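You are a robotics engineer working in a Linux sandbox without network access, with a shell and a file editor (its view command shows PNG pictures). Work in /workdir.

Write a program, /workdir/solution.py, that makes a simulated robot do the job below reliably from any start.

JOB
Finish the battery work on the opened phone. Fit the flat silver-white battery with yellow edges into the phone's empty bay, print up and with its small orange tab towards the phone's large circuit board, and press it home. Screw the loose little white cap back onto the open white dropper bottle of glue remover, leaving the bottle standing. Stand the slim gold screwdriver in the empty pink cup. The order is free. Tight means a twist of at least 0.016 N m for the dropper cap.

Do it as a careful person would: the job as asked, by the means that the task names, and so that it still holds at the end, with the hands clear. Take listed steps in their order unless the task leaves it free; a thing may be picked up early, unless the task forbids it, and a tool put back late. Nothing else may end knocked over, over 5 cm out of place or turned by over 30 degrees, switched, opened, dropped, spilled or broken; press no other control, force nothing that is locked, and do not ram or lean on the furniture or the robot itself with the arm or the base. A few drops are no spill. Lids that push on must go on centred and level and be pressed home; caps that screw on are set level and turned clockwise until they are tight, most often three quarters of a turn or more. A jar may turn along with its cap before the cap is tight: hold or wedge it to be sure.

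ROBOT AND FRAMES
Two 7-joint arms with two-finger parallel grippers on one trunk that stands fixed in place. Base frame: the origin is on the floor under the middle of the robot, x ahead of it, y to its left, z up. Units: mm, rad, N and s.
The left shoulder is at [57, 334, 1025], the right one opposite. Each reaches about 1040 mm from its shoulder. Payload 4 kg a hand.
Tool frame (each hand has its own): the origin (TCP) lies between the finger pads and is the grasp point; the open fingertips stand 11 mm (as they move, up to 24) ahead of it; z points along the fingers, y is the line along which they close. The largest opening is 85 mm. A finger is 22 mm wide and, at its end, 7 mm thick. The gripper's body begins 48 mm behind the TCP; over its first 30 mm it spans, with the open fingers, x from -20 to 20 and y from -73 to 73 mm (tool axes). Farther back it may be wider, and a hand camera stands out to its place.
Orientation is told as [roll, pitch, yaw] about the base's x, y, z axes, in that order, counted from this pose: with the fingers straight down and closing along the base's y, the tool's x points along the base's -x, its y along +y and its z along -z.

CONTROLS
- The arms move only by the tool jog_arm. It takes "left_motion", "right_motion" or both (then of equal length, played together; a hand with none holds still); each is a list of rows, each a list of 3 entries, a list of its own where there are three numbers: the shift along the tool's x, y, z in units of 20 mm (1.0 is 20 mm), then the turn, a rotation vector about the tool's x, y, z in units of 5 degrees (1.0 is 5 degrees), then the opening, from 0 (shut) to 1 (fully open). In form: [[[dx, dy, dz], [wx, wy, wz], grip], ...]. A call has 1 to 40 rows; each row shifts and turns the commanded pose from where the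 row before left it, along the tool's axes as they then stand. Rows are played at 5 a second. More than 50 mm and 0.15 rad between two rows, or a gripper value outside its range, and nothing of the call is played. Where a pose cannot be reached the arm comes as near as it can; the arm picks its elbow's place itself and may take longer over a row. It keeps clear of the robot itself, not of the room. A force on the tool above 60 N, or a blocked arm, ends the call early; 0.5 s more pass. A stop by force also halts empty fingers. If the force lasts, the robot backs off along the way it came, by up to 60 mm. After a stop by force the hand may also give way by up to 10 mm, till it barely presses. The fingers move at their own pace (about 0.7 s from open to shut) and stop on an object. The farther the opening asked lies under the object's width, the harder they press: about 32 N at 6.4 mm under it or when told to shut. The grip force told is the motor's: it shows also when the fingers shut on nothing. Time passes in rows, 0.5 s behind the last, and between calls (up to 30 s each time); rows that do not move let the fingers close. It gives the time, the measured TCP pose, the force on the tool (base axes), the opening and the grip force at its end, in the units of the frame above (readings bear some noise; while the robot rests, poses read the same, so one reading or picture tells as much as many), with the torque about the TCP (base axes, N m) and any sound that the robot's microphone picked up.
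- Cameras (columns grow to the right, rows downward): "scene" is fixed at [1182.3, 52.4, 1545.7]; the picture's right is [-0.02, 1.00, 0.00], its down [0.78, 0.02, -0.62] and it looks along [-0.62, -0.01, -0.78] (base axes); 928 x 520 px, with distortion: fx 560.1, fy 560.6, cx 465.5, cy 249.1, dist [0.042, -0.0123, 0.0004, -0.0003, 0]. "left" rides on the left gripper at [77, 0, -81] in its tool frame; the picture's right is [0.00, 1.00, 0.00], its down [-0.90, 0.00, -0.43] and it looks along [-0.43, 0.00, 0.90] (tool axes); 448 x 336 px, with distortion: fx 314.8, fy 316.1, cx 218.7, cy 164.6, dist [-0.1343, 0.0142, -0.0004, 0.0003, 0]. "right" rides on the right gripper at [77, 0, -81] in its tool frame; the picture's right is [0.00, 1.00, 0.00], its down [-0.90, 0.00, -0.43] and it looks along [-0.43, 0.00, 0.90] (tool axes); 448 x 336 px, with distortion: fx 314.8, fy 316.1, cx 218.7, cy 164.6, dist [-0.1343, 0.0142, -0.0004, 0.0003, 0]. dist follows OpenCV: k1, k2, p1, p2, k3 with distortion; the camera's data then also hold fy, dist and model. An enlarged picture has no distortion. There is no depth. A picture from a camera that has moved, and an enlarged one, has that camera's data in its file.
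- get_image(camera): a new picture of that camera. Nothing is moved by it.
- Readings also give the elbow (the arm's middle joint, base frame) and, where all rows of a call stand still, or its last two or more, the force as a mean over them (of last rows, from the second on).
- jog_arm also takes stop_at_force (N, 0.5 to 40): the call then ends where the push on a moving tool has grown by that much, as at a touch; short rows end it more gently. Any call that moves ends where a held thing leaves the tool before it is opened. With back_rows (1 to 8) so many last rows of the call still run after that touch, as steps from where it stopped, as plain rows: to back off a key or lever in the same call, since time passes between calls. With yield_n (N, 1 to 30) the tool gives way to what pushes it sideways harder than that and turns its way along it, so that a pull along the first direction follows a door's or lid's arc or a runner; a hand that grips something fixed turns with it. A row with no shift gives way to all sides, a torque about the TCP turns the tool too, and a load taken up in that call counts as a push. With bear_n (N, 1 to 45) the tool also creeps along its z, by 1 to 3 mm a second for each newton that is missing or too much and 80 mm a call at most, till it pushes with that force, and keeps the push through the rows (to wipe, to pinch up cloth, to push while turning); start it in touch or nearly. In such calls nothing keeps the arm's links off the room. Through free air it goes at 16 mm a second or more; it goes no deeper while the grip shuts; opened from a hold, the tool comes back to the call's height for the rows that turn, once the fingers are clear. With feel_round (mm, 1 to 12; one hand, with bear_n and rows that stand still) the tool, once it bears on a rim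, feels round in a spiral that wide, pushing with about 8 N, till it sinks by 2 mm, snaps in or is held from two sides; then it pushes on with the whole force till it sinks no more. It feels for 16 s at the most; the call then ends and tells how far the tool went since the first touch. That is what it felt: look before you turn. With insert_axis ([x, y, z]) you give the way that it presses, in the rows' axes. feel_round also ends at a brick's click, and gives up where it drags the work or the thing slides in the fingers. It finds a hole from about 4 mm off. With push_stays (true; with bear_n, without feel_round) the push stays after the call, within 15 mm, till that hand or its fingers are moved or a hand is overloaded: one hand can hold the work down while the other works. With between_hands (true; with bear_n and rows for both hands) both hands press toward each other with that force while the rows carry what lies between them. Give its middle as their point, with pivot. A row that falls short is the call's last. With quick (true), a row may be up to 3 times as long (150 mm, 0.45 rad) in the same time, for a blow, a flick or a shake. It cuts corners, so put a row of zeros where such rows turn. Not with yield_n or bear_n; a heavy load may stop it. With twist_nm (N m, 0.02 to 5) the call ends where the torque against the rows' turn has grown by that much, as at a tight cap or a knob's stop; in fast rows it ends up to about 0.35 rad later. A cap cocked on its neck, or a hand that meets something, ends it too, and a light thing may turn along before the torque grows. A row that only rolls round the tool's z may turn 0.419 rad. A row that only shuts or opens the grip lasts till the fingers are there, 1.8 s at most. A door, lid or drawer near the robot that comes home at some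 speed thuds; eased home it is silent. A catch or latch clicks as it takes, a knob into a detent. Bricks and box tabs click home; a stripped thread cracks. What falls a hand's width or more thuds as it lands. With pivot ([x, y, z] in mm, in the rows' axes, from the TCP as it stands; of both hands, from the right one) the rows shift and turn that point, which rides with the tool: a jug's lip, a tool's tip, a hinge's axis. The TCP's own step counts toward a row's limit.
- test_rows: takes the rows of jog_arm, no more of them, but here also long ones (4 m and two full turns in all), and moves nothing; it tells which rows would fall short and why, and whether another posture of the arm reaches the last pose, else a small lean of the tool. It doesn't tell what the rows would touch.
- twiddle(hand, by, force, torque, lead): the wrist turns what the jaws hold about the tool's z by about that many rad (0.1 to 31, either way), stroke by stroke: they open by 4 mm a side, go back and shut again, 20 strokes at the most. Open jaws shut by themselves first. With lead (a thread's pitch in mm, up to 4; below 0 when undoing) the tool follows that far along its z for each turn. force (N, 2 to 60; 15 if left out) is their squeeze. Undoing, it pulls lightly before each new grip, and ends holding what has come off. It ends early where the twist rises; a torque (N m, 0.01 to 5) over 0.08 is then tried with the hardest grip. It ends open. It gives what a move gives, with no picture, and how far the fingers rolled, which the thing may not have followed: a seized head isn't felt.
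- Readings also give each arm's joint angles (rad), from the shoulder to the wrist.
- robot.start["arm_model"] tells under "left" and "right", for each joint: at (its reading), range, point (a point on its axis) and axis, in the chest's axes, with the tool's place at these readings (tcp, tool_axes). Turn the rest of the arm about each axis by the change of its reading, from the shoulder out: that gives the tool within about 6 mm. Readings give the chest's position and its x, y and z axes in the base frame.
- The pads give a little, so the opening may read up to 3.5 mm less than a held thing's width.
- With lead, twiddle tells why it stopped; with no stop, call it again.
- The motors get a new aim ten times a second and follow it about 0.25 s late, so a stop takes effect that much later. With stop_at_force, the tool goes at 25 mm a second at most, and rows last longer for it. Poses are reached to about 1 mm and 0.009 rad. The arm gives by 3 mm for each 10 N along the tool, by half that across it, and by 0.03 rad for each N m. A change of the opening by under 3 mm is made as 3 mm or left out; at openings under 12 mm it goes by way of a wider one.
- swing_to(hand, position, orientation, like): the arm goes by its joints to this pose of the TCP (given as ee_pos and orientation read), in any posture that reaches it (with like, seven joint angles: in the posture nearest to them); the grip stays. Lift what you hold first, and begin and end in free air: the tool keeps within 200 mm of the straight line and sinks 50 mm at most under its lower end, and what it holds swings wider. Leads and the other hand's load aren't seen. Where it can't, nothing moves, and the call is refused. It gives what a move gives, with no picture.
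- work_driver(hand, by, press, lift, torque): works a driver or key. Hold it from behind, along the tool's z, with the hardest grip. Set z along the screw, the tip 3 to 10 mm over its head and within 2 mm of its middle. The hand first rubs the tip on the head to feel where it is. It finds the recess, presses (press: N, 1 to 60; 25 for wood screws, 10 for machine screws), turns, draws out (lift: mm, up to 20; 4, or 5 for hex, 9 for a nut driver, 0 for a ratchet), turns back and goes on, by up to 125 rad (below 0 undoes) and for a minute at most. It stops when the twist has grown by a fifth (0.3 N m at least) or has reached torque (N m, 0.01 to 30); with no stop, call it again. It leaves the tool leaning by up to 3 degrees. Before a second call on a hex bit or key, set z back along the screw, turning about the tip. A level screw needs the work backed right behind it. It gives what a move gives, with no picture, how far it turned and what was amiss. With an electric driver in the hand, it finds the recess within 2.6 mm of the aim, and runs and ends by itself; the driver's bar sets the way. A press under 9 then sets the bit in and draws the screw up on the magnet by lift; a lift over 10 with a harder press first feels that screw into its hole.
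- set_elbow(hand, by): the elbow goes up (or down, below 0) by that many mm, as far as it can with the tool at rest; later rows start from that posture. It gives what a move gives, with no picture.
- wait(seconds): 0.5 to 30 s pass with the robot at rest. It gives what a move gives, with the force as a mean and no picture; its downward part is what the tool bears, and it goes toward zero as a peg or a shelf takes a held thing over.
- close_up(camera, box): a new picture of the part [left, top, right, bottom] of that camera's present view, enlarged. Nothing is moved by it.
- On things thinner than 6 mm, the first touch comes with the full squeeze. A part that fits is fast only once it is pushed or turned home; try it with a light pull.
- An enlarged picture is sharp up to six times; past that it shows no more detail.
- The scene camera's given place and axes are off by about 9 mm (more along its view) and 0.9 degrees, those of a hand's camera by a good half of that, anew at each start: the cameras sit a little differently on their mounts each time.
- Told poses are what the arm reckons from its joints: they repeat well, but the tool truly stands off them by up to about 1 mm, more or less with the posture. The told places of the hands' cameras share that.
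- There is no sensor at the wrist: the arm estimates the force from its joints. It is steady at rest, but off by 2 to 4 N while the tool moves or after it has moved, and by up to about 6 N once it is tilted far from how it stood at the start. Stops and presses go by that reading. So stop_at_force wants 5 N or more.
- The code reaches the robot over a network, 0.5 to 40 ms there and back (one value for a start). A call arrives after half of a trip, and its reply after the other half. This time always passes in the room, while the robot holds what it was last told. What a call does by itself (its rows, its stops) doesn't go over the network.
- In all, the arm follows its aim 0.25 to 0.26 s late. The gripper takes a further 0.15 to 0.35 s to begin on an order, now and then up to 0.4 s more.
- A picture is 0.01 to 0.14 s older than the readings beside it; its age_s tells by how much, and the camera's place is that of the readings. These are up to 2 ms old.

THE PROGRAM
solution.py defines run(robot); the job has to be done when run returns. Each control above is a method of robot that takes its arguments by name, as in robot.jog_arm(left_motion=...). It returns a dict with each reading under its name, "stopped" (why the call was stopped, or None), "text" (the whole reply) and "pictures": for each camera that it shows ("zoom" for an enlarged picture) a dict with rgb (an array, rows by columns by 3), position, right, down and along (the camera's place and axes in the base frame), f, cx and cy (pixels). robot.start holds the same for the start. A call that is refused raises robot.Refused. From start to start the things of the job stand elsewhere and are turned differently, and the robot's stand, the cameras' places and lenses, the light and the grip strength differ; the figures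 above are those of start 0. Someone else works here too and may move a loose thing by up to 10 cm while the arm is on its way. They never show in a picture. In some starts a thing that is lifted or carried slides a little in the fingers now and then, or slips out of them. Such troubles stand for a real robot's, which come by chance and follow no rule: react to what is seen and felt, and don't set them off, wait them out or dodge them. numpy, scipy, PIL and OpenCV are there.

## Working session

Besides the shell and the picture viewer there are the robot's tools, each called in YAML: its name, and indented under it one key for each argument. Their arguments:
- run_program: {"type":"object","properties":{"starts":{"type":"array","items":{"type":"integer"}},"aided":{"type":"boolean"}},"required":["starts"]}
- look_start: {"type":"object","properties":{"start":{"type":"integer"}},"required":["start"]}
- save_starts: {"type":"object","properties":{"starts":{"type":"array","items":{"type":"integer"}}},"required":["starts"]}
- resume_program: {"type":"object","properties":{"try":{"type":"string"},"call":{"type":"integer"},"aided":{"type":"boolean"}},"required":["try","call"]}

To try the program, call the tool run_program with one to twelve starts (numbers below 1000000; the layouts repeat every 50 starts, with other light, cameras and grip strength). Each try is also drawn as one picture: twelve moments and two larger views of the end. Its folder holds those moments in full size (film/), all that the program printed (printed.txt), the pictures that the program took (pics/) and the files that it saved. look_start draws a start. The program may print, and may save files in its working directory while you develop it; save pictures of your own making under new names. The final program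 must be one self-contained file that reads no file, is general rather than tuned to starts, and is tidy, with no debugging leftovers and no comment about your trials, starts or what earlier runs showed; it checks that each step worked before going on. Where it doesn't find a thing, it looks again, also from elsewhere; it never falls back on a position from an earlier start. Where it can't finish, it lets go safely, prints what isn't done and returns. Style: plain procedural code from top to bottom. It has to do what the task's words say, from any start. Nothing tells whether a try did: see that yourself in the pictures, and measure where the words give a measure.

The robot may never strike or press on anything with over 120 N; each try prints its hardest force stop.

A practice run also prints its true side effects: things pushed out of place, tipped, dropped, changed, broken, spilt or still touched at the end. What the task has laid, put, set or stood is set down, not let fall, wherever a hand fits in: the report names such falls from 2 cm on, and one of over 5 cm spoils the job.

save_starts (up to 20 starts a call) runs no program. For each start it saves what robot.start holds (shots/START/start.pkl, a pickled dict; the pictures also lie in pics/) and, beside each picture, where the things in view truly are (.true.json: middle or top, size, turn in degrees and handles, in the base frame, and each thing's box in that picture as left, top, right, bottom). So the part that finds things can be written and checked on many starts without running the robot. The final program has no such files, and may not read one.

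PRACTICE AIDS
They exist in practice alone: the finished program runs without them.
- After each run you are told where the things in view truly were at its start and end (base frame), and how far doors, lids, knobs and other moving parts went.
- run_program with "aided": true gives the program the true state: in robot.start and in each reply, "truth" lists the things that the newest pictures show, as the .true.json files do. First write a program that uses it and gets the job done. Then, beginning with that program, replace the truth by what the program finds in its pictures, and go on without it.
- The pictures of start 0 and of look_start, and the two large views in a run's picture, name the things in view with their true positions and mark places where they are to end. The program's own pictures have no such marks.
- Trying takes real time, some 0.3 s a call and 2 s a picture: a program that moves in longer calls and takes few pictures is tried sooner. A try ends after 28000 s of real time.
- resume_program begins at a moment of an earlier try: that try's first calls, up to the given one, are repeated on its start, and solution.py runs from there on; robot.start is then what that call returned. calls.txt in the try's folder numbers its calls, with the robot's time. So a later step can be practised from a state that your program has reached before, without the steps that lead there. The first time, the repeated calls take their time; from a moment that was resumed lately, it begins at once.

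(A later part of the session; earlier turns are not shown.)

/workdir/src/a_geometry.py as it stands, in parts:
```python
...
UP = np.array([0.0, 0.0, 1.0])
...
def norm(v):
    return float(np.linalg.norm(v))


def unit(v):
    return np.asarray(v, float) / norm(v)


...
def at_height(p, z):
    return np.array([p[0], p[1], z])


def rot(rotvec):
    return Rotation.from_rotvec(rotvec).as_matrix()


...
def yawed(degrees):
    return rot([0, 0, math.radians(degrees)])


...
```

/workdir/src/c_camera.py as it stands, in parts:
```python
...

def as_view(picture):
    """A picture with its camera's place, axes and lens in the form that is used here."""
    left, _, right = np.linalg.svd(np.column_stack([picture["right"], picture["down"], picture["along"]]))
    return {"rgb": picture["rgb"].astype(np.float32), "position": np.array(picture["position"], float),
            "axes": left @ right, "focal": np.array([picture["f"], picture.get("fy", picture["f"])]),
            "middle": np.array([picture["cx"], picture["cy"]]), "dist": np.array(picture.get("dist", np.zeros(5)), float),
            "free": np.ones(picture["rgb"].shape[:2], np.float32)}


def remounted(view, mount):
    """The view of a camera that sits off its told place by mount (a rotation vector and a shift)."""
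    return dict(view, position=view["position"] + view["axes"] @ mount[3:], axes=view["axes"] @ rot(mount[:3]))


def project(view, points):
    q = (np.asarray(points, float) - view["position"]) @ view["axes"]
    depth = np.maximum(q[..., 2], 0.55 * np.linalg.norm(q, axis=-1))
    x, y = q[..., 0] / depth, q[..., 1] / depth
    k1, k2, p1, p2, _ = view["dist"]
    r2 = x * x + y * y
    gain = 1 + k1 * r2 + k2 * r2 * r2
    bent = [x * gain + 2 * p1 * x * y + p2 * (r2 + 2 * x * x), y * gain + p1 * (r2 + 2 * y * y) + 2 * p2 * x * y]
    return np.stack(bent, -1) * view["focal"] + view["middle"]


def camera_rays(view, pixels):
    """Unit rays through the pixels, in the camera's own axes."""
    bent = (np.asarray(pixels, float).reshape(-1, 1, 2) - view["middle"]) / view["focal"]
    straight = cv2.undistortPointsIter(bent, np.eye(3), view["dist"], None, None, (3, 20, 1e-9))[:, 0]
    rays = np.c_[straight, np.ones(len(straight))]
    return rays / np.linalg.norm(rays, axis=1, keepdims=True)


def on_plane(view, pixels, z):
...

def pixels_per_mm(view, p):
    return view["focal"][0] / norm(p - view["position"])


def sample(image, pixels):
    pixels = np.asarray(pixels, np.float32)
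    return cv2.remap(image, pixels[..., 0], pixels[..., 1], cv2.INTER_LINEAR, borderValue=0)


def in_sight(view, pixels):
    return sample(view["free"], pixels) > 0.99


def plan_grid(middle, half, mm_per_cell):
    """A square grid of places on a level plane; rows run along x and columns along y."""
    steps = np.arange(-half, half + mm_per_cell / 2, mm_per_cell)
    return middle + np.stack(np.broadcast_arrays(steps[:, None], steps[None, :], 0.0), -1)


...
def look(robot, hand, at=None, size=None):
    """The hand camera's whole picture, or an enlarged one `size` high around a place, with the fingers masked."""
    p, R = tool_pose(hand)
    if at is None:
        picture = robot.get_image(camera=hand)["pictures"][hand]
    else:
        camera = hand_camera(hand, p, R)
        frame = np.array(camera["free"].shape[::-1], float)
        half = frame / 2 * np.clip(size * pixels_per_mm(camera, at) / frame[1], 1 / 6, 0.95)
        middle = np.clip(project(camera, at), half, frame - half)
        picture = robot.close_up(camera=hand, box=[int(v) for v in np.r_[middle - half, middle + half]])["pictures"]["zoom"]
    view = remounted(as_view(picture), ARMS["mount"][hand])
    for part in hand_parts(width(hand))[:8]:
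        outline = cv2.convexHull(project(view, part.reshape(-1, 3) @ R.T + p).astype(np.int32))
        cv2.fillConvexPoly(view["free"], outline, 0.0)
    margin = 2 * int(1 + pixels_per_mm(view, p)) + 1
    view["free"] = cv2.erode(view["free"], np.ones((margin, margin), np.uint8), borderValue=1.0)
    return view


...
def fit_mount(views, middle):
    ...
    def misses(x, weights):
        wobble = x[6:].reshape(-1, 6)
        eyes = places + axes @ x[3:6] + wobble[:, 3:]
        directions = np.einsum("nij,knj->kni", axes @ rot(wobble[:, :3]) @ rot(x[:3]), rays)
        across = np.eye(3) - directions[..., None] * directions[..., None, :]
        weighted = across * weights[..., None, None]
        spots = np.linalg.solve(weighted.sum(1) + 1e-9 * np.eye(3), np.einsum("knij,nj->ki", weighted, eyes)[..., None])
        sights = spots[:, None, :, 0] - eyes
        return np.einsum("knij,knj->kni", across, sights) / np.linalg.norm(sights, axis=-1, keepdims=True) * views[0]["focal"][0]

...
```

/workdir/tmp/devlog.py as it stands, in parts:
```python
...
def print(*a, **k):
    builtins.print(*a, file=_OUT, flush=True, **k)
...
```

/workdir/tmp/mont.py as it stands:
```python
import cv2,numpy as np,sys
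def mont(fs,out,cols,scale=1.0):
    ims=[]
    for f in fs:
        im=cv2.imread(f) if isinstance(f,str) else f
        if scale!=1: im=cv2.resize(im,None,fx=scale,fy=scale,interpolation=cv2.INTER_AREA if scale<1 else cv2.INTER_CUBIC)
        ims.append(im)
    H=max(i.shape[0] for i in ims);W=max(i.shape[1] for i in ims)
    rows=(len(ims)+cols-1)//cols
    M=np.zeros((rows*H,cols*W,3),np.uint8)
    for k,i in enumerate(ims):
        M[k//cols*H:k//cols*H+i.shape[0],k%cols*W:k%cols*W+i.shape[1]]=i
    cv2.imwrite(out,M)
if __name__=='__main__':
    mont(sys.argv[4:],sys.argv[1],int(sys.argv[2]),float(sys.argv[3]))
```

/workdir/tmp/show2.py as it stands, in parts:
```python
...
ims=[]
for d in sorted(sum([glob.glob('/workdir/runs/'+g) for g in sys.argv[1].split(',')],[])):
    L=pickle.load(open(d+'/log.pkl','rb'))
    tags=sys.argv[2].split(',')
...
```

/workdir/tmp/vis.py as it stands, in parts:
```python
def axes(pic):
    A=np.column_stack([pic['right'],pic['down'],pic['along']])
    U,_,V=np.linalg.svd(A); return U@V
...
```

View /workdir/tmp/m1.png

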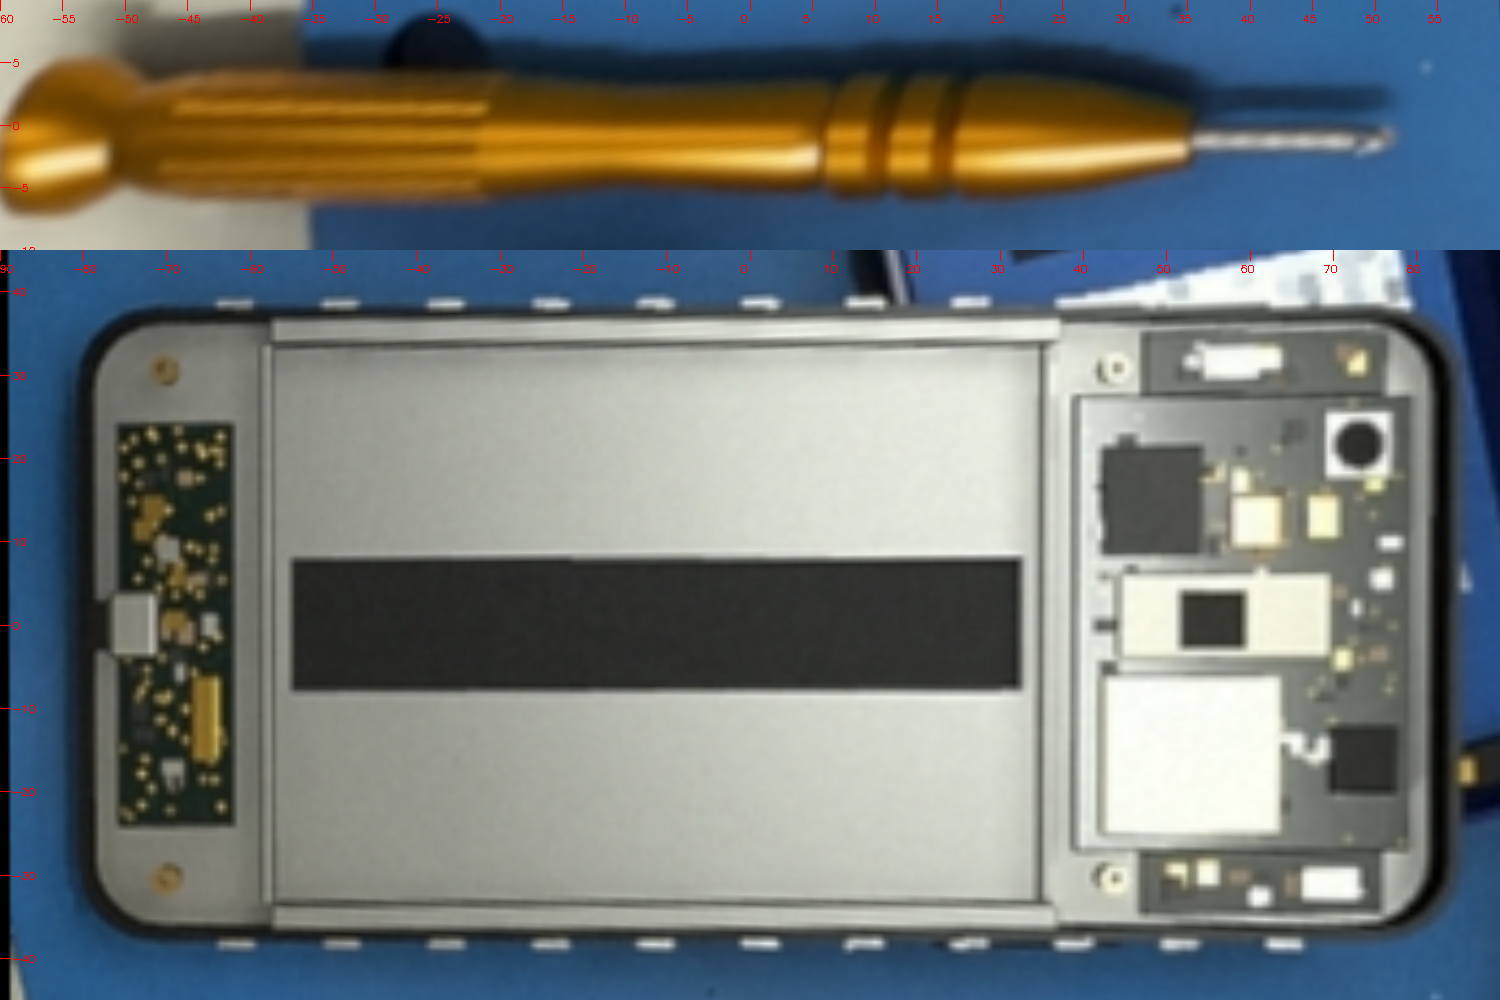

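```bash
cd /workdir; python3 - <<'EOF'
s=open('src/c_camera.py').read()
a=s.index('def as_view'); b=s.index('def pixels_per_mm')
s=s[:a]+'''def as_view(picture):
    """A picture freed of lens distortion, with its camera and a mask of the pixels that show the room."""
    lens = np.array([[picture["f"], 0, picture["cx"]], [0, picture.get("fy", picture["f"]), picture["cy"]], [0, 0, 1]])
    dist = np.array(picture.get("dist", np.zeros(5)), float)
    left, _, right = np.linalg.svd(np.column_stack([picture["right"], picture["down"], picture["along"]]))
    rgb = picture["rgb"].astype(np.float32)
    return {"rgb": cv2.undistort(rgb, lens, dist), "free": cv2.undistort(np.ones(rgb.shape[:2], np.float32), lens, dist),
            "position": np.array(picture["position"], float), "axes": left @ right, "lens": lens, "dist": dist}


def remounted(view, mount):
    """The view of a camera that sits off its told place by mount (a rotation vector and a shift)."""
    return dict(view, position=view["position"] + view["axes"] @ mount[3:], axes=view["axes"] @ rot(mount[:3]))


def project(view, points):
    q = (np.asarray(points, float) - view["position"]) @ view["axes"] @ view["lens"].T
    return q[..., :2] / np.maximum(q[..., 2:], 1.0)


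def camera_rays(view, pixels):
    """Unit rays through the pixels, in the camera's own axes."""
    pixels = np.asarray(pixels, float).reshape(-1, 2)
    rays = np.c_[pixels, np.ones(len(pixels))] @ np.linalg.inv(view["lens"]).T
    return rays / np.linalg.norm(rays, axis=1, keepdims=True)


def on_plane(view, pixels, z):
    rays = camera_rays(view, pixels) @ view["axes"].T
    return view["position"] + rays * ((z - view["position"][2]) / rays[:, 2:])


'''+s[b:]
s=s.replace('view["focal"][0] / norm','view["lens"][0, 0] / norm').replace('views[0]["focal"][0]','views[0]["lens"][0, 0]')
s=s.replace('''        middle = np.clip(project(camera, at), half, frame - half)
''','''        ray = unit((at - camera["position"]) @ camera["axes"])
        pixel = cv2.projectPoints(np.maximum(ray, [-1, -1, 0.7])[None], np.zeros(3), np.zeros(3), camera["lens"], camera["dist"])[0]
        middle = np.clip(pixel.ravel(), half, frame - half)
''')
s=s.replace('''        outline = cv2.convexHull(project(view, part.reshape(-1, 3) @ R.T + p).astype(np.int32))
        cv2.fillConvexPoly(view["free"], outline, 0.0)
''','''        corners = np.clip(project(view, part.reshape(-1, 3) @ R.T + p), -9000, 9000)
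        cv2.fillConvexPoly(view["free"], cv2.convexHull(corners.astype(np.int32)), 0.0)
''')
open('src/c_camera.py','w').write(s)
EOF
cat > src/d_models.py <<'EOF'

# ---------------------------------------------------------------- what the things look like
# A thing is told by its edges. Each row of an edge table holds a point, the edge's direction, a way across
# the edge, and whether that way is sure to lead to the brighter side (1) or may lead to either (0).

def lightness(rgb):
    return np.log(rgb.mean(2) + 30)


def warmth(rgb):
    return np.log((rgb[..., :2].mean(2) + 25) / (rgb[..., 2] + 25))


def blueness(rgb):
    return np.log((rgb[..., 2] + 25) / (rgb[..., 0] + 25))


def pinkness(rgb):
    return np.log((rgb[..., 0] + 25) / (rgb[..., 1] + 25))


def edge_rows(points, directions, across, sure):
    points = np.asarray(points, float).reshape(-1, 3)
    return np.c_[points, np.broadcast_to(directions, points.shape), np.broadcast_to(across, points.shape),
                 np.broadcast_to(sure, len(points))]


def patch_edges(x0, x1, y0, y1, z, bright, spacing):
    """The outline of a level rectangle that is brighter (1) or darker (-1) than what lies around it."""
    corners = np.array([(x0, y0, z), (x1, y0, z), (x1, y1, z), (x0, y1, z)], float)
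    sides = []
    for a, b in zip(corners, np.roll(corners, -1, axis=0)):
        count = max(1, round(norm(b - a) / spacing))
        shares = 0.05 + 0.9 * (np.arange(count) + 0.5) / count
        sides.append(edge_rows(a + np.outer(shares, b - a), unit(b - a), bright * np.cross(UP, unit(b - a)), 1))
    return np.vstack(sides)


def spun(pair, angles):
    """A (radius, height) pair turned about the z axis."""
    return np.stack(np.broadcast_arrays(pair[0] * np.cos(angles), pair[0] * np.sin(angles), pair[1]), -1)


def turned_edges(profile, eye, up, spacing, shaded):
    """The edges that a solid of revolution shows to the eye.

    A shaded solid is plain white: faces are the brighter the more they look up, and its outline may be darker or
    brighter than what is behind it. Any other solid stands out by its colour and shows its outline alone.
    """
    profile = np.array([(0, profile[0][1]), *profile, (0, profile[-1][1])], float)
    runs = np.diff(profile, axis=0)
    lengths = np.linalg.norm(runs, axis=1)
    normals = runs[:, ::-1] * [1, -1] / lengths[:, None]
    rows = []
    for k in range(1, len(runs)):
        angles = np.linspace(0, 2 * np.pi, max(8, int(2 * np.pi * profile[k, 0] / spacing)), endpoint=False)
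        points, rounds = spun(profile[k], angles), spun((1, 0), angles + np.pi / 2)
        lower, upper = spun(normals[k - 1], angles), spun(normals[k], angles)
        shows = [((eye - points) * normal).sum(1) > 0 for normal in (lower, upper)]
        rows.append(edge_rows(points, rounds, -(lower + upper), not shaded)[shows[0] != shows[1]])
        if shaded:
            step = (upper - lower) @ up
            onward = spun(runs[k] / lengths[k], angles) * np.sign(step)[:, None]
            rows.append(edge_rows(points, rounds, onward, 1)[shows[0] & shows[1] & (np.abs(step) > 0.2)])
    for start, run, length, normal in zip(profile, runs, lengths, normals):
        count = round(length / spacing)
        for radius, height in (start + run * (i + 0.5) / count for i in range(count if abs(normal[0]) > 0.1 else 0)):
            cosine = (normal[0] * radius - normal[1] * (eye[2] - height)) / (normal[0] * norm(eye[:2]) + 1e-9)
            if abs(cosine) < 1:
                angles = math.atan2(eye[1], eye[0]) + math.acos(cosine) * np.array([-1, 1])
                rows.append(edge_rows(spun((radius, height), angles), spun(run / length, angles), -spun(normal, angles), not shaded))
    rows = np.vstack(rows)
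    ways = (eye - rows[:, :3]) / np.linalg.norm(eye - rows[:, :3], axis=1, keepdims=True)
    path = rows[:, None, :3] + ways[:, None] * np.arange(1.0, 60.0)[:, None] * (1 if shaded else np.array([-1, 1])[np.arange(59) % 2, None])
    radii = np.interp(path[..., 2], profile[1:-1, 1], profile[1:-1, 0], left=0, right=0)
    return rows[~(np.linalg.norm(path[..., :2], axis=-1) < radii - 0.15).any(1)]


# ---------------------------------------------------------------- finding edges in pictures

def edges_in_picture(view, edges, p, R):
    """Where the edges lie in the picture, and the unit steps that lead across them there."""
    points = edges[:, :3] @ R.T + p
    pixels = project(view, points)
    along = project(view, points + 0.1 * edges[:, 3:6] @ R.T) - pixels
    across = along[:, ::-1] * [-1, 1] / (np.linalg.norm(along, axis=1, keepdims=True) + 1e-9)
    towards = project(view, points + 0.1 * edges[:, 6:9] @ R.T) - pixels
    return pixels, across * np.where((towards * across).sum(1, keepdims=True) < 0, -1, 1)


def edges_of(kind, view, p, R, spacing):
    return kind["edges"](R.T @ (view["position"] - p), R[2], spacing)


def scan(view, kind, middle, half, turns):
    """Slides the thing's edges over a level square, in each of the turns; gives the best score, place and turn."""
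    step, px = kind["grain"], pixels_per_mm(view, middle)
    blur = max(0.8, 0.6 * step * px)
    image = cv2.GaussianBlur(kind["channel"](view["rgb"]), (0, 0), blur)
    gx, gy = (cv2.Sobel(image, cv2.CV_32F, dx, 1 - dx) / 8 * blur * 2.5 for dx in (1, 0))
    power = gx * gx + gy * gy + kind["contrast"] ** 2
    fields = np.dstack([gx / np.sqrt(power), gy / np.sqrt(power), (gx * gx - gy * gy) / power, 2 * gx * gy / power])
    fields *= cv2.erode(view["free"], np.ones((5, 5), np.uint8))[..., None]
    grid = plan_grid(middle, half, step)
    to_pixels = view["lens"] @ view["axes"].T
    best = (-1.0, middle, turns[0])
    for R in turns:
        edges = edges_of(kind, view, middle, R, kind["spacing"])
        total = np.zeros(grid.shape[:2], np.float32)
        for edge, (nx, ny) in zip(edges, edges_in_picture(view, edges, middle, R)[1]):
            warp = to_pixels @ np.column_stack([(0, step, 0), (step, 0, 0), grid[0, 0] + R @ edge[:3] - view["position"]])
            seen = cv2.warpPerspective(fields, warp, total.shape, flags=cv2.INTER_NEAREST | cv2.WARP_INVERSE_MAP)
            total += seen @ np.float32([nx, ny, 0, 0] if edge[9] else [0, 0, nx * nx - ny * ny, 2 * nx * ny])
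        if total.max() / len(edges) > best[0]:
            best = (total.max() / len(edges), grid[np.unravel_index(total.argmax(), total.shape)], R)
    return best


def nearest_edges(view, image, kind, p, R, reach):
    """Looks across each of the thing's edges for the step in the image; gives those found and how many are in sight."""
    edges = edges_of(kind, view, p, R, kind["spacing"] / 3)
    pixels, across = edges_in_picture(view, edges, p, R)
    span = reach * pixels_per_mm(view, p) + 2
    offsets = np.arange(-span, span + 0.01, 0.5)
    line = pixels[:, None] + offsets[:, None] * across[:, None]
    values = sample(image, line)
    steps, offsets = values[:, 8:] - values[:, :-8], offsets[4:-4]
    steps = np.where(edges[:, 9:] > 0, steps, np.abs(steps))
    peak = (steps * (1 - 0.5 * (offsets / offsets[0]) ** 2)).argmax(1)
    height = steps[np.arange(len(peak)), peak]
    weights = np.clip(steps - 0.6 * height[:, None], 0, None) * (np.abs(np.arange(len(offsets)) - peak[:, None]) < 7)
    found_at = pixels + across * ((weights * offsets).sum(1) / (weights.sum(1) + 1e-9))[:, None]
    visible = in_sight(view, line).all(1)
    found = visible & (height > kind["contrast"])
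    return edges[found, :3], found_at[found], across[found], visible.sum(), len(edges)


def fit(views, kind, p, R, slack, reach):
    """Fits the thing's pose to its edges in the views.

    slack tells how far each of three shifts (mm, base axes) and three turns (degrees, the thing's axes) may be
    off. Gives the pose and the share of the edges that were found where that pose has them.
    """
    images = [cv2.GaussianBlur(kind["channel"](view["rgb"]), (0, 0), 1.0) for view in views]
    slack, x = np.array(slack, float), np.zeros(6)

    def posed(x):
        return p + x[:3], R @ rot(np.radians(x[3:]))

    def gaps(x):
        place, turn = posed(x)
        return np.concatenate([((project(view, points @ turn.T + place) - pixels) * across).sum(1) / pixels_per_mm(view, p)
                               for view, (points, pixels, across, _, _) in zip(views, found)])

    fine = max(0.6, 1.5 / pixels_per_mm(views[0], p))
    for reach in np.geomspace(max(reach, fine), fine, 4):
        found = [nearest_edges(view, image, kind, *posed(x), reach) for view, image in zip(views, images)]
        for _ in range(3):
            weights = 1 / (1 + (gaps(x) * 4 / reach) ** 2)
            x = least_squares(lambda x: np.r_[gaps(x) * weights / 0.3, x / slack], x, x_scale=slack, max_nfev=3).x
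    expected = sum(max(visible, total / 2) for *_, visible, total in found)
    return *posed(x), (np.abs(gaps(x)) < 0.6 * fine).sum() / expected

EOF
cat > tmp/off.py <<'EOF'
import pickle,sys,glob,time
sys.path.insert(0,'/workdir/tmp')
from mont import mont
for f in sorted(glob.glob('/workdir/src/[a-e]_*.py')): exec(open(f).read())
np.set_printoptions(precision=2, suppress=True, linewidth=200)
def conv(v):
    v=dict(v,rgb=v['rgb'].astype(np.float32),free=v['free'].astype(np.float32))
    if 'lens' not in v:
        K=np.array([[v['focal'][0],0,v['middle'][0]],[0,v['focal'][1],v['middle'][1]],[0,0,1]])
        v['lens']=K; v['rgb']=cv2.undistort(v['rgb'],K,v['dist']); v['free']=cv2.undistort(v['free'],K,v['dist'])
    return v
def logs(pat):
    for d in sorted(sum([glob.glob('/workdir/runs/'+g) for g in pat.split(',')],[])):
        L=pickle.load(open(d+'/log.pkl','rb'))
        for l in L: l['view']=conv(l['view'])
        yield d.split('/')[-1],L
def V(L,tag): return [l['view'] for l in L if l['tag']==tag]
def draw(view,kind,p,R,scale=1):
    im=cv2.resize(view['rgb'][...,::-1].astype(np.uint8),None,fx=scale,fy=scale,interpolation=cv2.INTER_CUBIC)
    e=edges_of(kind,view,p,R,kind['spacing']/1.5); u,n=edges_in_picture(view,e,p,R)
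    for a,b,s in zip((u+0.5)*scale-0.5,n,e[:,9]):
        cv2.line(im,tuple((a*16).astype(int)),tuple(((a+b*3)*16).astype(int)),(0,0,255) if s else (0,200,0),1,cv2.LINE_AA,4)
    return im
def euler(R): return Rotation.from_matrix(R).as_euler('xyz',degrees=True)
EOF
cat > /tmp/t1.py <<'EOF'
exec(open('/workdir/tmp/off.py').read())
CAP=[(6.6,0),(6.6,9),(2.75,9),(1.1,21)]
BOT=[(11.4,0),(11.4,28),(5.5,34),(5.5,38)]
K=lambda prof,sp:dict(edges=lambda eye,up,s:turned_edges(prof,eye,up,s,True),channel=lightness,grain=1.0,contrast=0.025,spacing=sp)
cap,bot=K(CAP,2.5),K(BOT,4)
ims=[]
for d,L in logs('01[89]_*'):
    o=L[0]['o']
    for kind,tag,t in ((cap,'cap',np.array([790,200,759.5])+o),(bot,'bottle',at_height(L[-1]['seen']['glue remover bottle']['centre'],759.5))):
        vs=V(L,tag); t0=time.time()
        sc=[scan(v,kind,t+[2,-3,0],20,[np.eye(3)]) for v in vs]; t1=time.time()
        p,R,q=fit(vs,kind,sc[0][1],np.eye(3),[3,3,2,.01,.01,.01],1.5); t2=time.time()
        one=[fit([v],kind,at_height(s[1],p[2]),np.eye(3),[3,3,.01,.01,.01,.01],1.5) for v,s in zip(vs,sc)]
        print(d,tag,np.array([s[0] for s in sc]),p-t,round(q,2),'single',*[(a[0]-p)[:2] for a in one],np.array([a[2] for a in one]),round(t1-t0,2),round(t2-t1,2))
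        if len(ims)<6: ims+=[draw(v,kind,p,R,2)[100:600,200:750] for v in vs]
mont(ims,'/workdir/tmp/m1.png',3)
EOF
python3 /tmp/t1.py
```

```text
018_start0 cap [0.64 0.58 0.62] [ 0.22 -1.33 -0.62] 0.82 single [-0.14 -0.06] [-0.1   0.13] [0.29 0.2 ] [0.88 0.85 0.82] 0.04 0.07
018_start0 bottle [0.54 0.71 0.69] [ 0.01 -1.2  -0.06] 0.74 single [-0.16 -0.17] [-0.07  0.2 ] [ 0.23 -0.03] [0.71 0.73 0.82] 0.03 0.07
018_start2 cap [0.7  0.56 0.6 ] [ 0.66  0.11 -0.7 ] 0.73 single [-0.03  0.08] [-0.58  0.01] [-0.78 -0.21] [0.88 0.84 0.6 ] 0.03 0.07
018_start2 bottle [0.58 0.69 0.74] [-0.23 -0.3  -0.29] 0.67 single [0.15 0.25] [-0.91  0.5 ] [-0.02 -0.17] [0.65 0.78 0.85] 0.03 0.08
019_start13 cap [0.64 0.63 0.61] [ 0.04  0.65 -0.32] 0.81 single [-0.1   0.11] [-0.1   0.05] [-0.59 -0.1 ] [0.92 0.83 0.52] 0.03 0.07
019_start13 bottle [0.67 0.83 0.62] [-0.08  0.34 -0.38] 0.69 single [-0.17  0.11] [ 0.05 -0.01] [-0.12 -0.08] [0.71 0.75 0.54] 0.02 0.07
019_start16 cap [0.69 0.59 0.63] [-0.59  0.04  0.02] 0.88 single [-0.21  0.06] [ 0.04 -0.02] [0.09 0.  ] [0.87 0.89 0.86] 0.02 0.07
019_start16 bottle [0.47 0.63 0.65] [-0.82  0.19  0.44] 0.69 single [-0.17  0.14] [-0.01 -0.01] [ 0.2  -0.15] [0.7  0.72 0.72] 0.03 0.08
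019_start24 cap [0.67 0.64 0.6 ] [-0.41 -0.24 -0.18] 0.8 single [-0.08  0.  ] [0.01 0.  ] [0.84 0.22] [0.9  0.87 0.88] 0.03 0.08
019_start24 bottle [0.51 0.69 0.57] [-0.81 -0.01  0.6 ] 0.61 single [ 0.04 -0.04] [-0.06  0.06] [ 0.77 -0.15] [0.63 0.77 0.69] 0.03 0.08
019_start3 cap [0.69 0.58 0.59] [0.93 1.17 1.58] 0.55 single [ 0.18 -0.08] [-0.9   0.37] [-0.37  0.37] [0.91 0.84 0.83] 0.03 0.08
019_start3 bottle [0.51 0.57 0.71] [0.88 1.78 1.21] 0.56 single [ 0.55 -0.57] [-0.82 -0.07] [-0.01  0.01] [0.71 0.7  0.73] 0.02 0.08
019_start35 cap [0.65 0.65 0.59] [-0.36 -0.16 -0.14] 0.84 single [-0.23 -0.17] [0.14 0.02] [-0.71 -0.14] [0.94 0.88 0.67] 0.03 0.08
019_start35 bottle [0.56 0.5  0.55] [-0.82 -0.42  0.69] 0.64 single [ 0.03 -0.04] [0.2 0.7] [-0.15  0.07] [0.88 0.71 0.91] 0.02 0.08
019_start37 cap [0.69 0.64 0.67] [-1.47 -2.18 -0.56] 0.76 single [0.08 0.05] [-0.14  0.03] [1.89 0.32] [0.91 0.88 0.89] 0.03 0.08
019_start37 bottle [0.57 0.53 0.58] [-1.37 -2.06  0.12] 0.65 single [-0.02 -0.05] [0.2  0.04] [0.67 0.24] [0.69 0.68 0.59] 0.03 0.08
019_start5 cap [0.58 0.65 0.65] [ 0.59 -1.63  0.34] 0.61 single [-0.31 -0.05] [0.55 0.5 ] [0.41 0.2 ] [0.86 0.86 0.83] 0.02 0.07
019_start5 bottle [0.56 0.71 0.69] [ 0.31 -1.43  0.78] 0.63 single [-0.11 -0.08] [0.89 0.56] [0.61 0.04] [0.66 0.73 0.82] 0.02 0.08
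019_start6 cap [0.67 0.59 0.6 ] [ 0.15 -0.28 -0.13] 0.43 single [-0.76  0.64] [-1.3   0.33] [ 0.03 -0.  ] [0.88 0.85 0.85] 0.03 0.07
019_start6 bottle [0.55 0.63 0.67] [-0.75  0.32  0.05] 0.58 single [0.06 0.51] [-0.42 -0.09] [ 0.82 -0.72] [0.59 0.75 0.74] 0.02 0.07
```

View /workdir/tmp/m1.png

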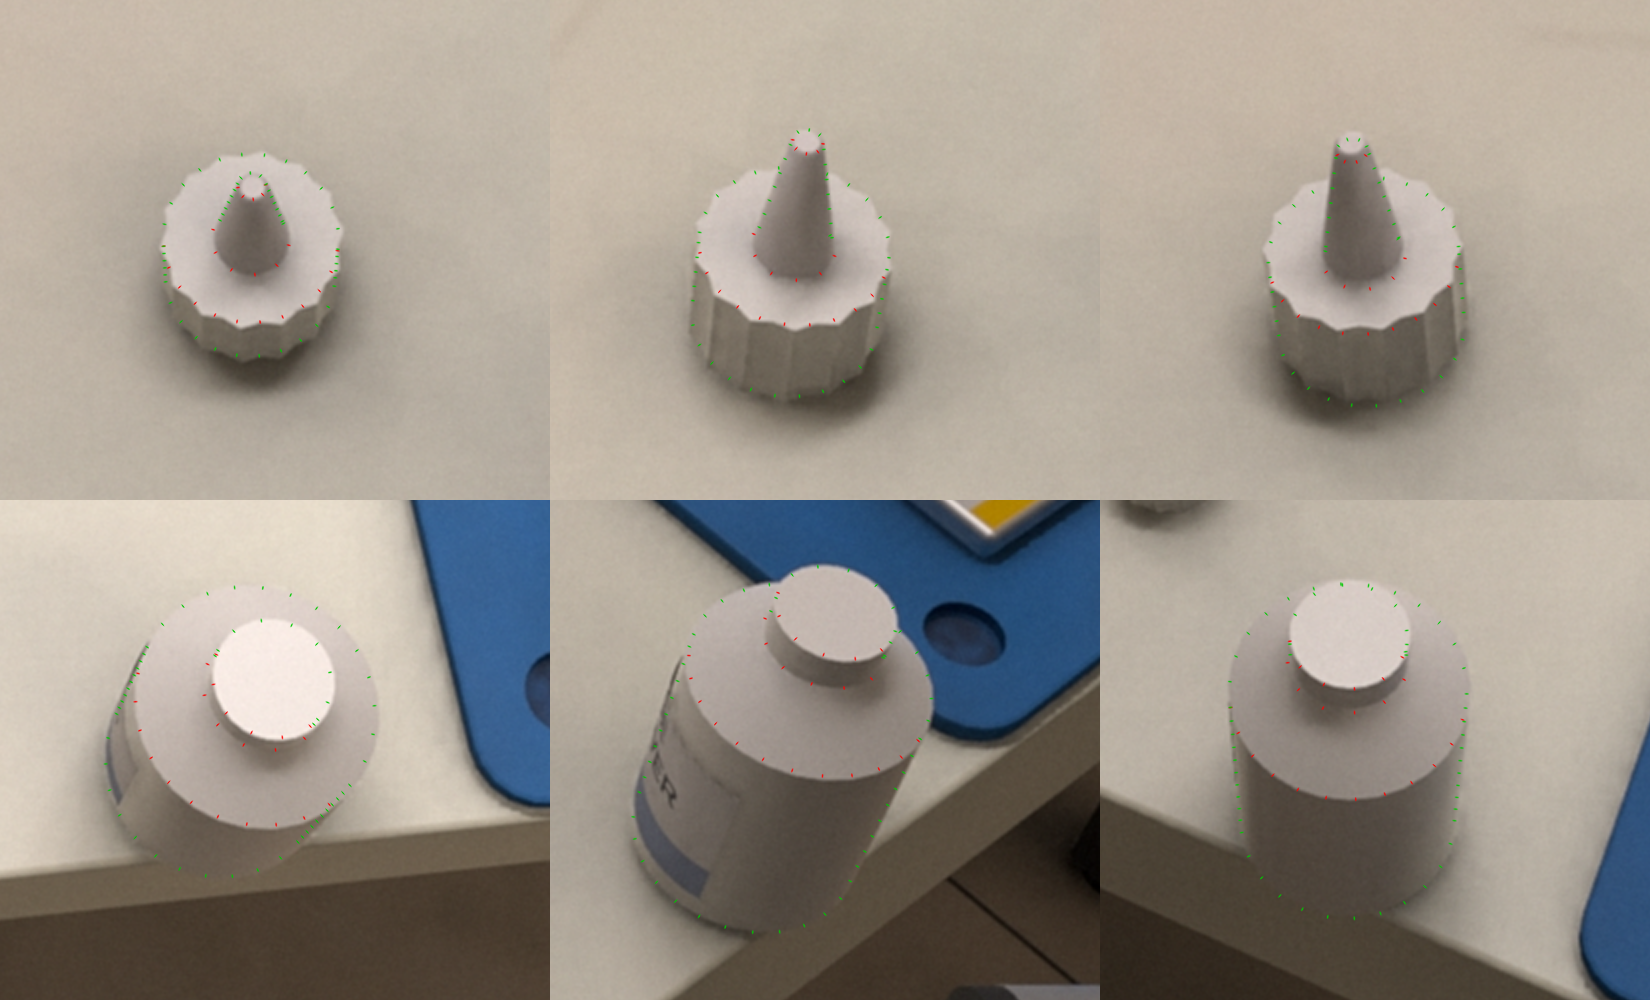

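```bash
cd /workdir; cat > /tmp/t2.py <<'EOF'
exec(open('/workdir/tmp/off.py').read())
def rect_kind(r,bright,ch=lightness,sp=3,c=0.08): return dict(edges=lambda eye,up,s:patch_edges(*r,bright,s),channel=ch,grain=2,contrast=c,spacing=sp)
def fit_rect(views,r,bright,p,R,ch=lightness,fixz=False):
    r=np.array(r,float)
    for reach in (1.5,1,0.6,0.6):
        k=rect_kind(r,bright,ch); obs=[]
        for v in views:
            img=cv2.GaussianBlur(ch(v['rgb']),(0,0),1.0)
            X,u,n,_,_=nearest_edges(v,img,k,p,R,reach)
            obs.append((v,(X[:,0]-r[0])/(r[1]-r[0]),(X[:,1]-r[2])/(r[3]-r[2]),u,n))
        def g(q): return np.concatenate([((project(v,np.c_[q[0]+a*(q[1]-q[0]),q[2]+b*(q[3]-q[2]),q[4]+0*a]@R.T+p)-u)*n).sum(1) for v,a,b,u,n in obs]+[[(q[4]-r[4])*(100 if fixz else 0.1)]])
        s=least_squares(g,r,loss='cauchy',f_scale=0.5); r=s.x
    return r,np.mean(np.abs(s.fun)<0.7)
out={}
for d,L in logs('01[89]_*'):
    o=L[0]['o']; vs=V(L,'phone')
    ph,Rp=np.array([838.4,-35.9,769.0])+o,yawed(-9)@rot([0,-0.063,0])
    ph,Rp,q=fit(vs,rect_kind((-43.75,43.75,-8,8,0),-1,sp=5),ph,Rp,[5,5,5,.01,.01,3],3)
    print(d,ph-o,euler(Rp),round(q,2))
    for name,r,b in [('strip',(-43.75,43.75,-8,8,0),-1),('near',(-64.5,-50.5,-24,24,1.5),-1),('shield',(53,73,-25,-6,4),1),('plate',(55,80,-4,6,4),1),('chip',(53.5,65,9,21,4),-1),('cam',(80,88,18,25,4),1)]:
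        out.setdefault(name,[]).append(np.r_[fit_rect(vs,r,b,ph,Rp,fixz=name=='strip')])
    vs=V(L,'battery'); ba=np.array([810,85,767.])+o
    k=dict(edges=lambda eye,up,s:np.vstack([patch_edges(38.6,41.5,-30.5,30.5,0,1,s),patch_edges(-41.5,-38,-30.5,30.5,0,1,s)]),channel=warmth,grain=2,contrast=0.08,spacing=8)
    ba,Rb,q=fit(vs,k,ba,np.eye(3),[5,5,.01,.01,.01,3],3); print('   bat',ba-o,euler(Rb),round(q,2))
    for name,r in [('far',(38.6,41.5,-30.5,30.5,0)),('nearband',(-41.5,-38,-30.5,30.5,0))]:
        out.setdefault(name,[]).append(np.r_[fit_rect(vs,r,1,ba,Rb,warmth,True)])
for n,a in out.items(): print(n,np.median(a,0),np.std(a,0))
EOF
python3 /tmp/t2.py
```

```text
018_start0 [838.49 -36.14 768.97] [ 0.   -3.61 -9.04] 1.0
   bat [810.24  83.73 767.  ] [-0.   -0.    0.03] 1.0
018_start2 [838.82 -34.87 768.9 ] [ 0.01 -3.61 -9.23] 0.92
   bat [810.05  85.   767.  ] [ 0.    0.   -0.12] 1.0
019_start13 [838.82 -34.2  769.15] [ 0.   -3.61 -9.04] 0.98
   bat [810.07  85.87 767.  ] [-0.   -0.    0.05] 1.0
019_start16 [837.98 -34.5  769.57] [-0.   -3.61 -8.93] 1.0
   bat [809.36  85.2  767.  ] [-0.   -0.    0.05] 1.0
019_start24 [838.41 -35.19 768.45] [ 0.01 -3.61 -9.16] 1.0
   bat [809.87  85.13 767.  ] [ 0.   -0.   -0.15] 1.0
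019_start3 [839.43 -33.97 770.37] [-0.01 -3.61 -8.91] 1.0
   bat [810.81  85.94 767.  ] [ 0.   -0.    0.09] 1.0
019_start35 [838.66 -35.35 768.13] [ 0.   -3.61 -9.04] 1.0
   bat [809.78  84.94 767.  ] [-0.    0.    0.08] 1.0
019_start37 [837.87 -35.6  770.77] [ 0.   -3.61 -9.06] 1.0
   bat [810.52  84.92 767.  ] [-0.   -0.   -0.22] 0.5
019_start5 [837.87 -36.05 772.06] [-0.   -3.61 -8.99] 0.92
   bat [810.63  83.29 767.  ] [ 0.   -0.    0.08] 1.0
019_start6 [839.13 -35.13 768.76] [ 0.01 -3.61 -9.13] 1.0
   bat [810.38  84.88 767.  ] [-0.    0.   -0.05] 1.0
strip [-43.69  43.11  -7.67   7.71   0.01   1.  ] [0.42 0.48 0.19 0.1  0.73 0.  ]
near [-64.45 -50.62 -23.86  24.06   0.88   1.  ] [0.52 0.49 0.31 0.15 1.03 0.  ]
shield [ 52.92  73.44 -25.34  -6.27   2.4    1.  ] [0.44 0.43 0.19 0.22 0.84 0.01]
plate [54.03 78.64 -3.39  6.61  3.52  0.99] [0.41 0.53 0.16 0.18 0.54 0.02]
chip [51.17 63.33  8.02 21.55  5.31  0.91] [0.71 1.11 0.3  0.58 1.83 0.04]
cam [77.8  90.36 16.57 25.54  3.15  0.95] [2.54 1.35 0.15 0.37 0.93 0.03]
far [ 39.01  41.42 -30.63  30.6    0.     1.  ] [0.23 0.25 0.37 0.07 0.   0.  ]
nearband [-41.48 -38.51 -30.49  30.55   0.     1.  ] [0.42 0.44 0.44 0.13 0.   0.  ]
```

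```bash
cd /workdir; python3 - <<'EOF'
import json,glob,numpy as np
seen={}
for f in sorted(glob.glob('shots/*/pics/*.true.json')):
    T=json.load(open(f))['things']
    ph=[t for t in T if t['name']=='opened phone']
    if not ph: continue
    o=np.array(ph[0]['centre'])-[851,-37,772]
    for t in T:
        if 'centre' in t and 'size' in t:
            c=(np.array(t['centre'])-o)
            key=(t['name'],tuple(np.round(c/20))) if t['name'] not in('glue remover bottle','pen cup') else t['name']
            seen.setdefault(key,(t['name'],c.tolist(),t['size'],t['yaw'],t['tilt'],t.get('foot_top_z')))
for v in sorted(seen.values(),key=lambda v:v[1][1]): print(*v)
EOF
python3 - <<'EOF'
import pickle
L=pickle.load(open('/workdir/runs/011_start1/log.pkl','rb')) if __import__('os').path.exists('/workdir/runs/011_start1/log.pkl') else []
s={}
for l in L:
    for t in l['truth'] or []:
        if 'size' in t and 'centre' in t: s[t['name']]=(t['centre'],t['size'],t['yaw'],t['tilt'],t.get('foot_top_z'))
for k,v in s.items(): print('>',k,*v)
EOF
```

```text
hot air handpiece [780.0, -389.0, 854.0] [45.0, 45.0, 234.0] -108.0 57 [769.0, 939.0]
hot air station [838.0, -351.0, 843.0] [153.0, 196.0, 167.0] -114.0 0 [760.0, 927.0]
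steel bracket [878.0, -258.0, 760.0] [14.0, 19.0, 1.0] -90.0 0 [760.0, 761.0]
rubber scrap [856.0, -196.0, 761.0] [7.0, 6.0, 2.0] -90.0 0 [760.0, 762.0]
glue wad [831.0, -194.0, 763.0] [16.0, 30.0, 8.0] -91.0 7 [757.0, 769.0]
pen cup [825.0, -160.0, 793.0] [51.0, 50.0, 60.0] -90.0 0 [763.0, 823.0]
precision screwdriver [775.0, -153.0, 767.0] [12.0, 12.0, 106.0] 0.0 90 [760.0, 775.0]
volume key [858.0, -100.0, 764.0] [14.0, 7.0, 2.0] -90.0 0 [763.0, 765.0]
opened phone [851.0, -37.0, 772.0] [75.0, 162.0, 7.0] -99.0 4 [763.0, 781.0]
charging port board [782.0, -26.0, 768.0] [48.0, 14.0, 2.0] -99.0 4 [766.0, 770.0]
repair mat [851.0, -24.0, 761.0] [326.0, 192.0, 3.0] -88.0 0 [760.0, 763.0]
phone battery [817.0, 85.0, 765.0] [63.0, 100.0, 4.0] -90.0 0 [763.0, 767.0]
foam scrap [897.0, 148.0, 761.0] [7.0, 11.0, 2.0] -90.0 0 [760.0, 762.0]
glue remover bottle [759.0, 163.0, 779.0] [23.0, 23.0, 38.0] 88.0 0 [760.0, 798.0]
tape scrap [819.0, 177.0, 760.0] [9.0, 5.0, 0.0] -90.0 0 [760.0, 760.0]
dropper cap [790.0, 200.0, 770.0] [14.0, 13.0, 21.0] -90.0 0 [760.0, 781.0]
board holder [867.0, 315.0, 770.0] [95.0, 143.0, 20.0] -83.0 0 [760.0, 780.0]
ribbon cable [775.0, 440.0, 761.0] [14.0, 110.0, 3.0] 0.0 0 [760.0, 763.0]
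board cover [820.0, 440.0, 761.0] [70.0, 43.0, 2.0] -90.0 0 [760.0, 762.0]
speaker module [870.0, 440.0, 761.0] [70.0, 18.0, 2.0] -90.0 0 [760.0, 762.0]
> opened phone [850.0, -40.0, 772.0] [75.0, 162.0, 7.0] -100.0 4 [763.0, 781.0]
> glue remover bottle [864.0, 225.0, 779.0] [23.0, 23.0, 38.0] 62.0 0 [760.0, 798.0]
> precision screwdriver [775.0, -154.0, 767.0] [12.0, 12.0, 106.0] 0.0 90 [760.0, 775.0]
> phone battery [837.0, 17.0, 775.0] [63.0, 100.0, 4.0] -97.0 8 [766.0, 784.0]
> charging port board [781.0, -28.0, 768.0] [48.0, 14.0, 2.0] -100.0 4 [766.0, 770.0]
> repair mat [852.0, -24.0, 761.0] [326.0, 192.0, 3.0] -88.0 0 [760.0, 763.0]
> wire scrap [844.0, 145.0, 760.0] [8.0, 10.0, 1.0] -90.0 0 [760.0, 761.0]
> tape scrap [819.0, 177.0, 760.0] [9.0, 5.0, 0.0] -90.0 0 [760.0, 760.0]
> sim tray [915.0, 28.0, 765.0] [32.0, 18.0, 2.0] -104.0 0 [764.0, 766.0]
> phone back cover [912.0, 5.0, 767.0] [165.0, 77.0, 7.0] -87.0 0 [763.0, 770.0]
> dropper cap [790.0, 200.0, 770.0] [14.0, 13.0, 21.0] -90.0 0 [760.0, 781.0]
> main board [905.0, -50.0, 776.0] [69.0, 40.0, 2.0] -100.0 4 [773.0, 779.0]
> foam scrap [897.0, 148.0, 761.0] [7.0, 11.0, 2.0] -90.0 0 [760.0, 762.0]
> volume key [858.0, -100.0, 764.0] [14.0, 7.0, 2.0] -90.0 0 [763.0, 765.0]
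> pry tool [998.0, 96.0, 820.0] [10.0, 10.0, 109.0] -84.0 16 [766.0, 874.0]
> wire offcut [931.0, 208.0, 761.0] [48.0, 10.0, 1.0] -90.0 0 [760.0, 761.0]
> double-sided tape roll [989.0, 106.0, 803.0] [85.0, 85.0, 12.0] -114.0 60 [762.0, 844.0]
> pen cup [825.0, -160.0, 793.0] [51.0, 50.0, 60.0] -90.0 0 [763.0, 823.0]
> seal scrap [966.0, -42.0, 761.0] [19.0, 8.0, 1.0] -90.0 0 [760.0, 761.0]
> glue tube [1003.0, -5.0, 867.0] [77.0, 58.0, 150.0] -90.0 2 [791.0, 943.0]
> board holder [868.0, 315.0, 770.0] [95.0, 143.0, 20.0] -83.0 0 [760.0, 780.0]
> glue wad [831.0, -194.0, 763.0] [16.0, 30.0, 8.0] -92.0 7 [757.0, 769.0]
> glue scrap [906.0, -178.0, 763.0] [12.0, 18.0, 1.0] -90.0 0 [763.0, 764.0]
> screw magnet [942.0, -135.0, 764.0] [9.0, 9.0, 2.0] -90.0 0 [763.0, 765.0]
> solder wick case [957.0, -105.0, 764.0] [48.0, 10.0, 8.0] -88.0 0 [760.0, 768.0]
```

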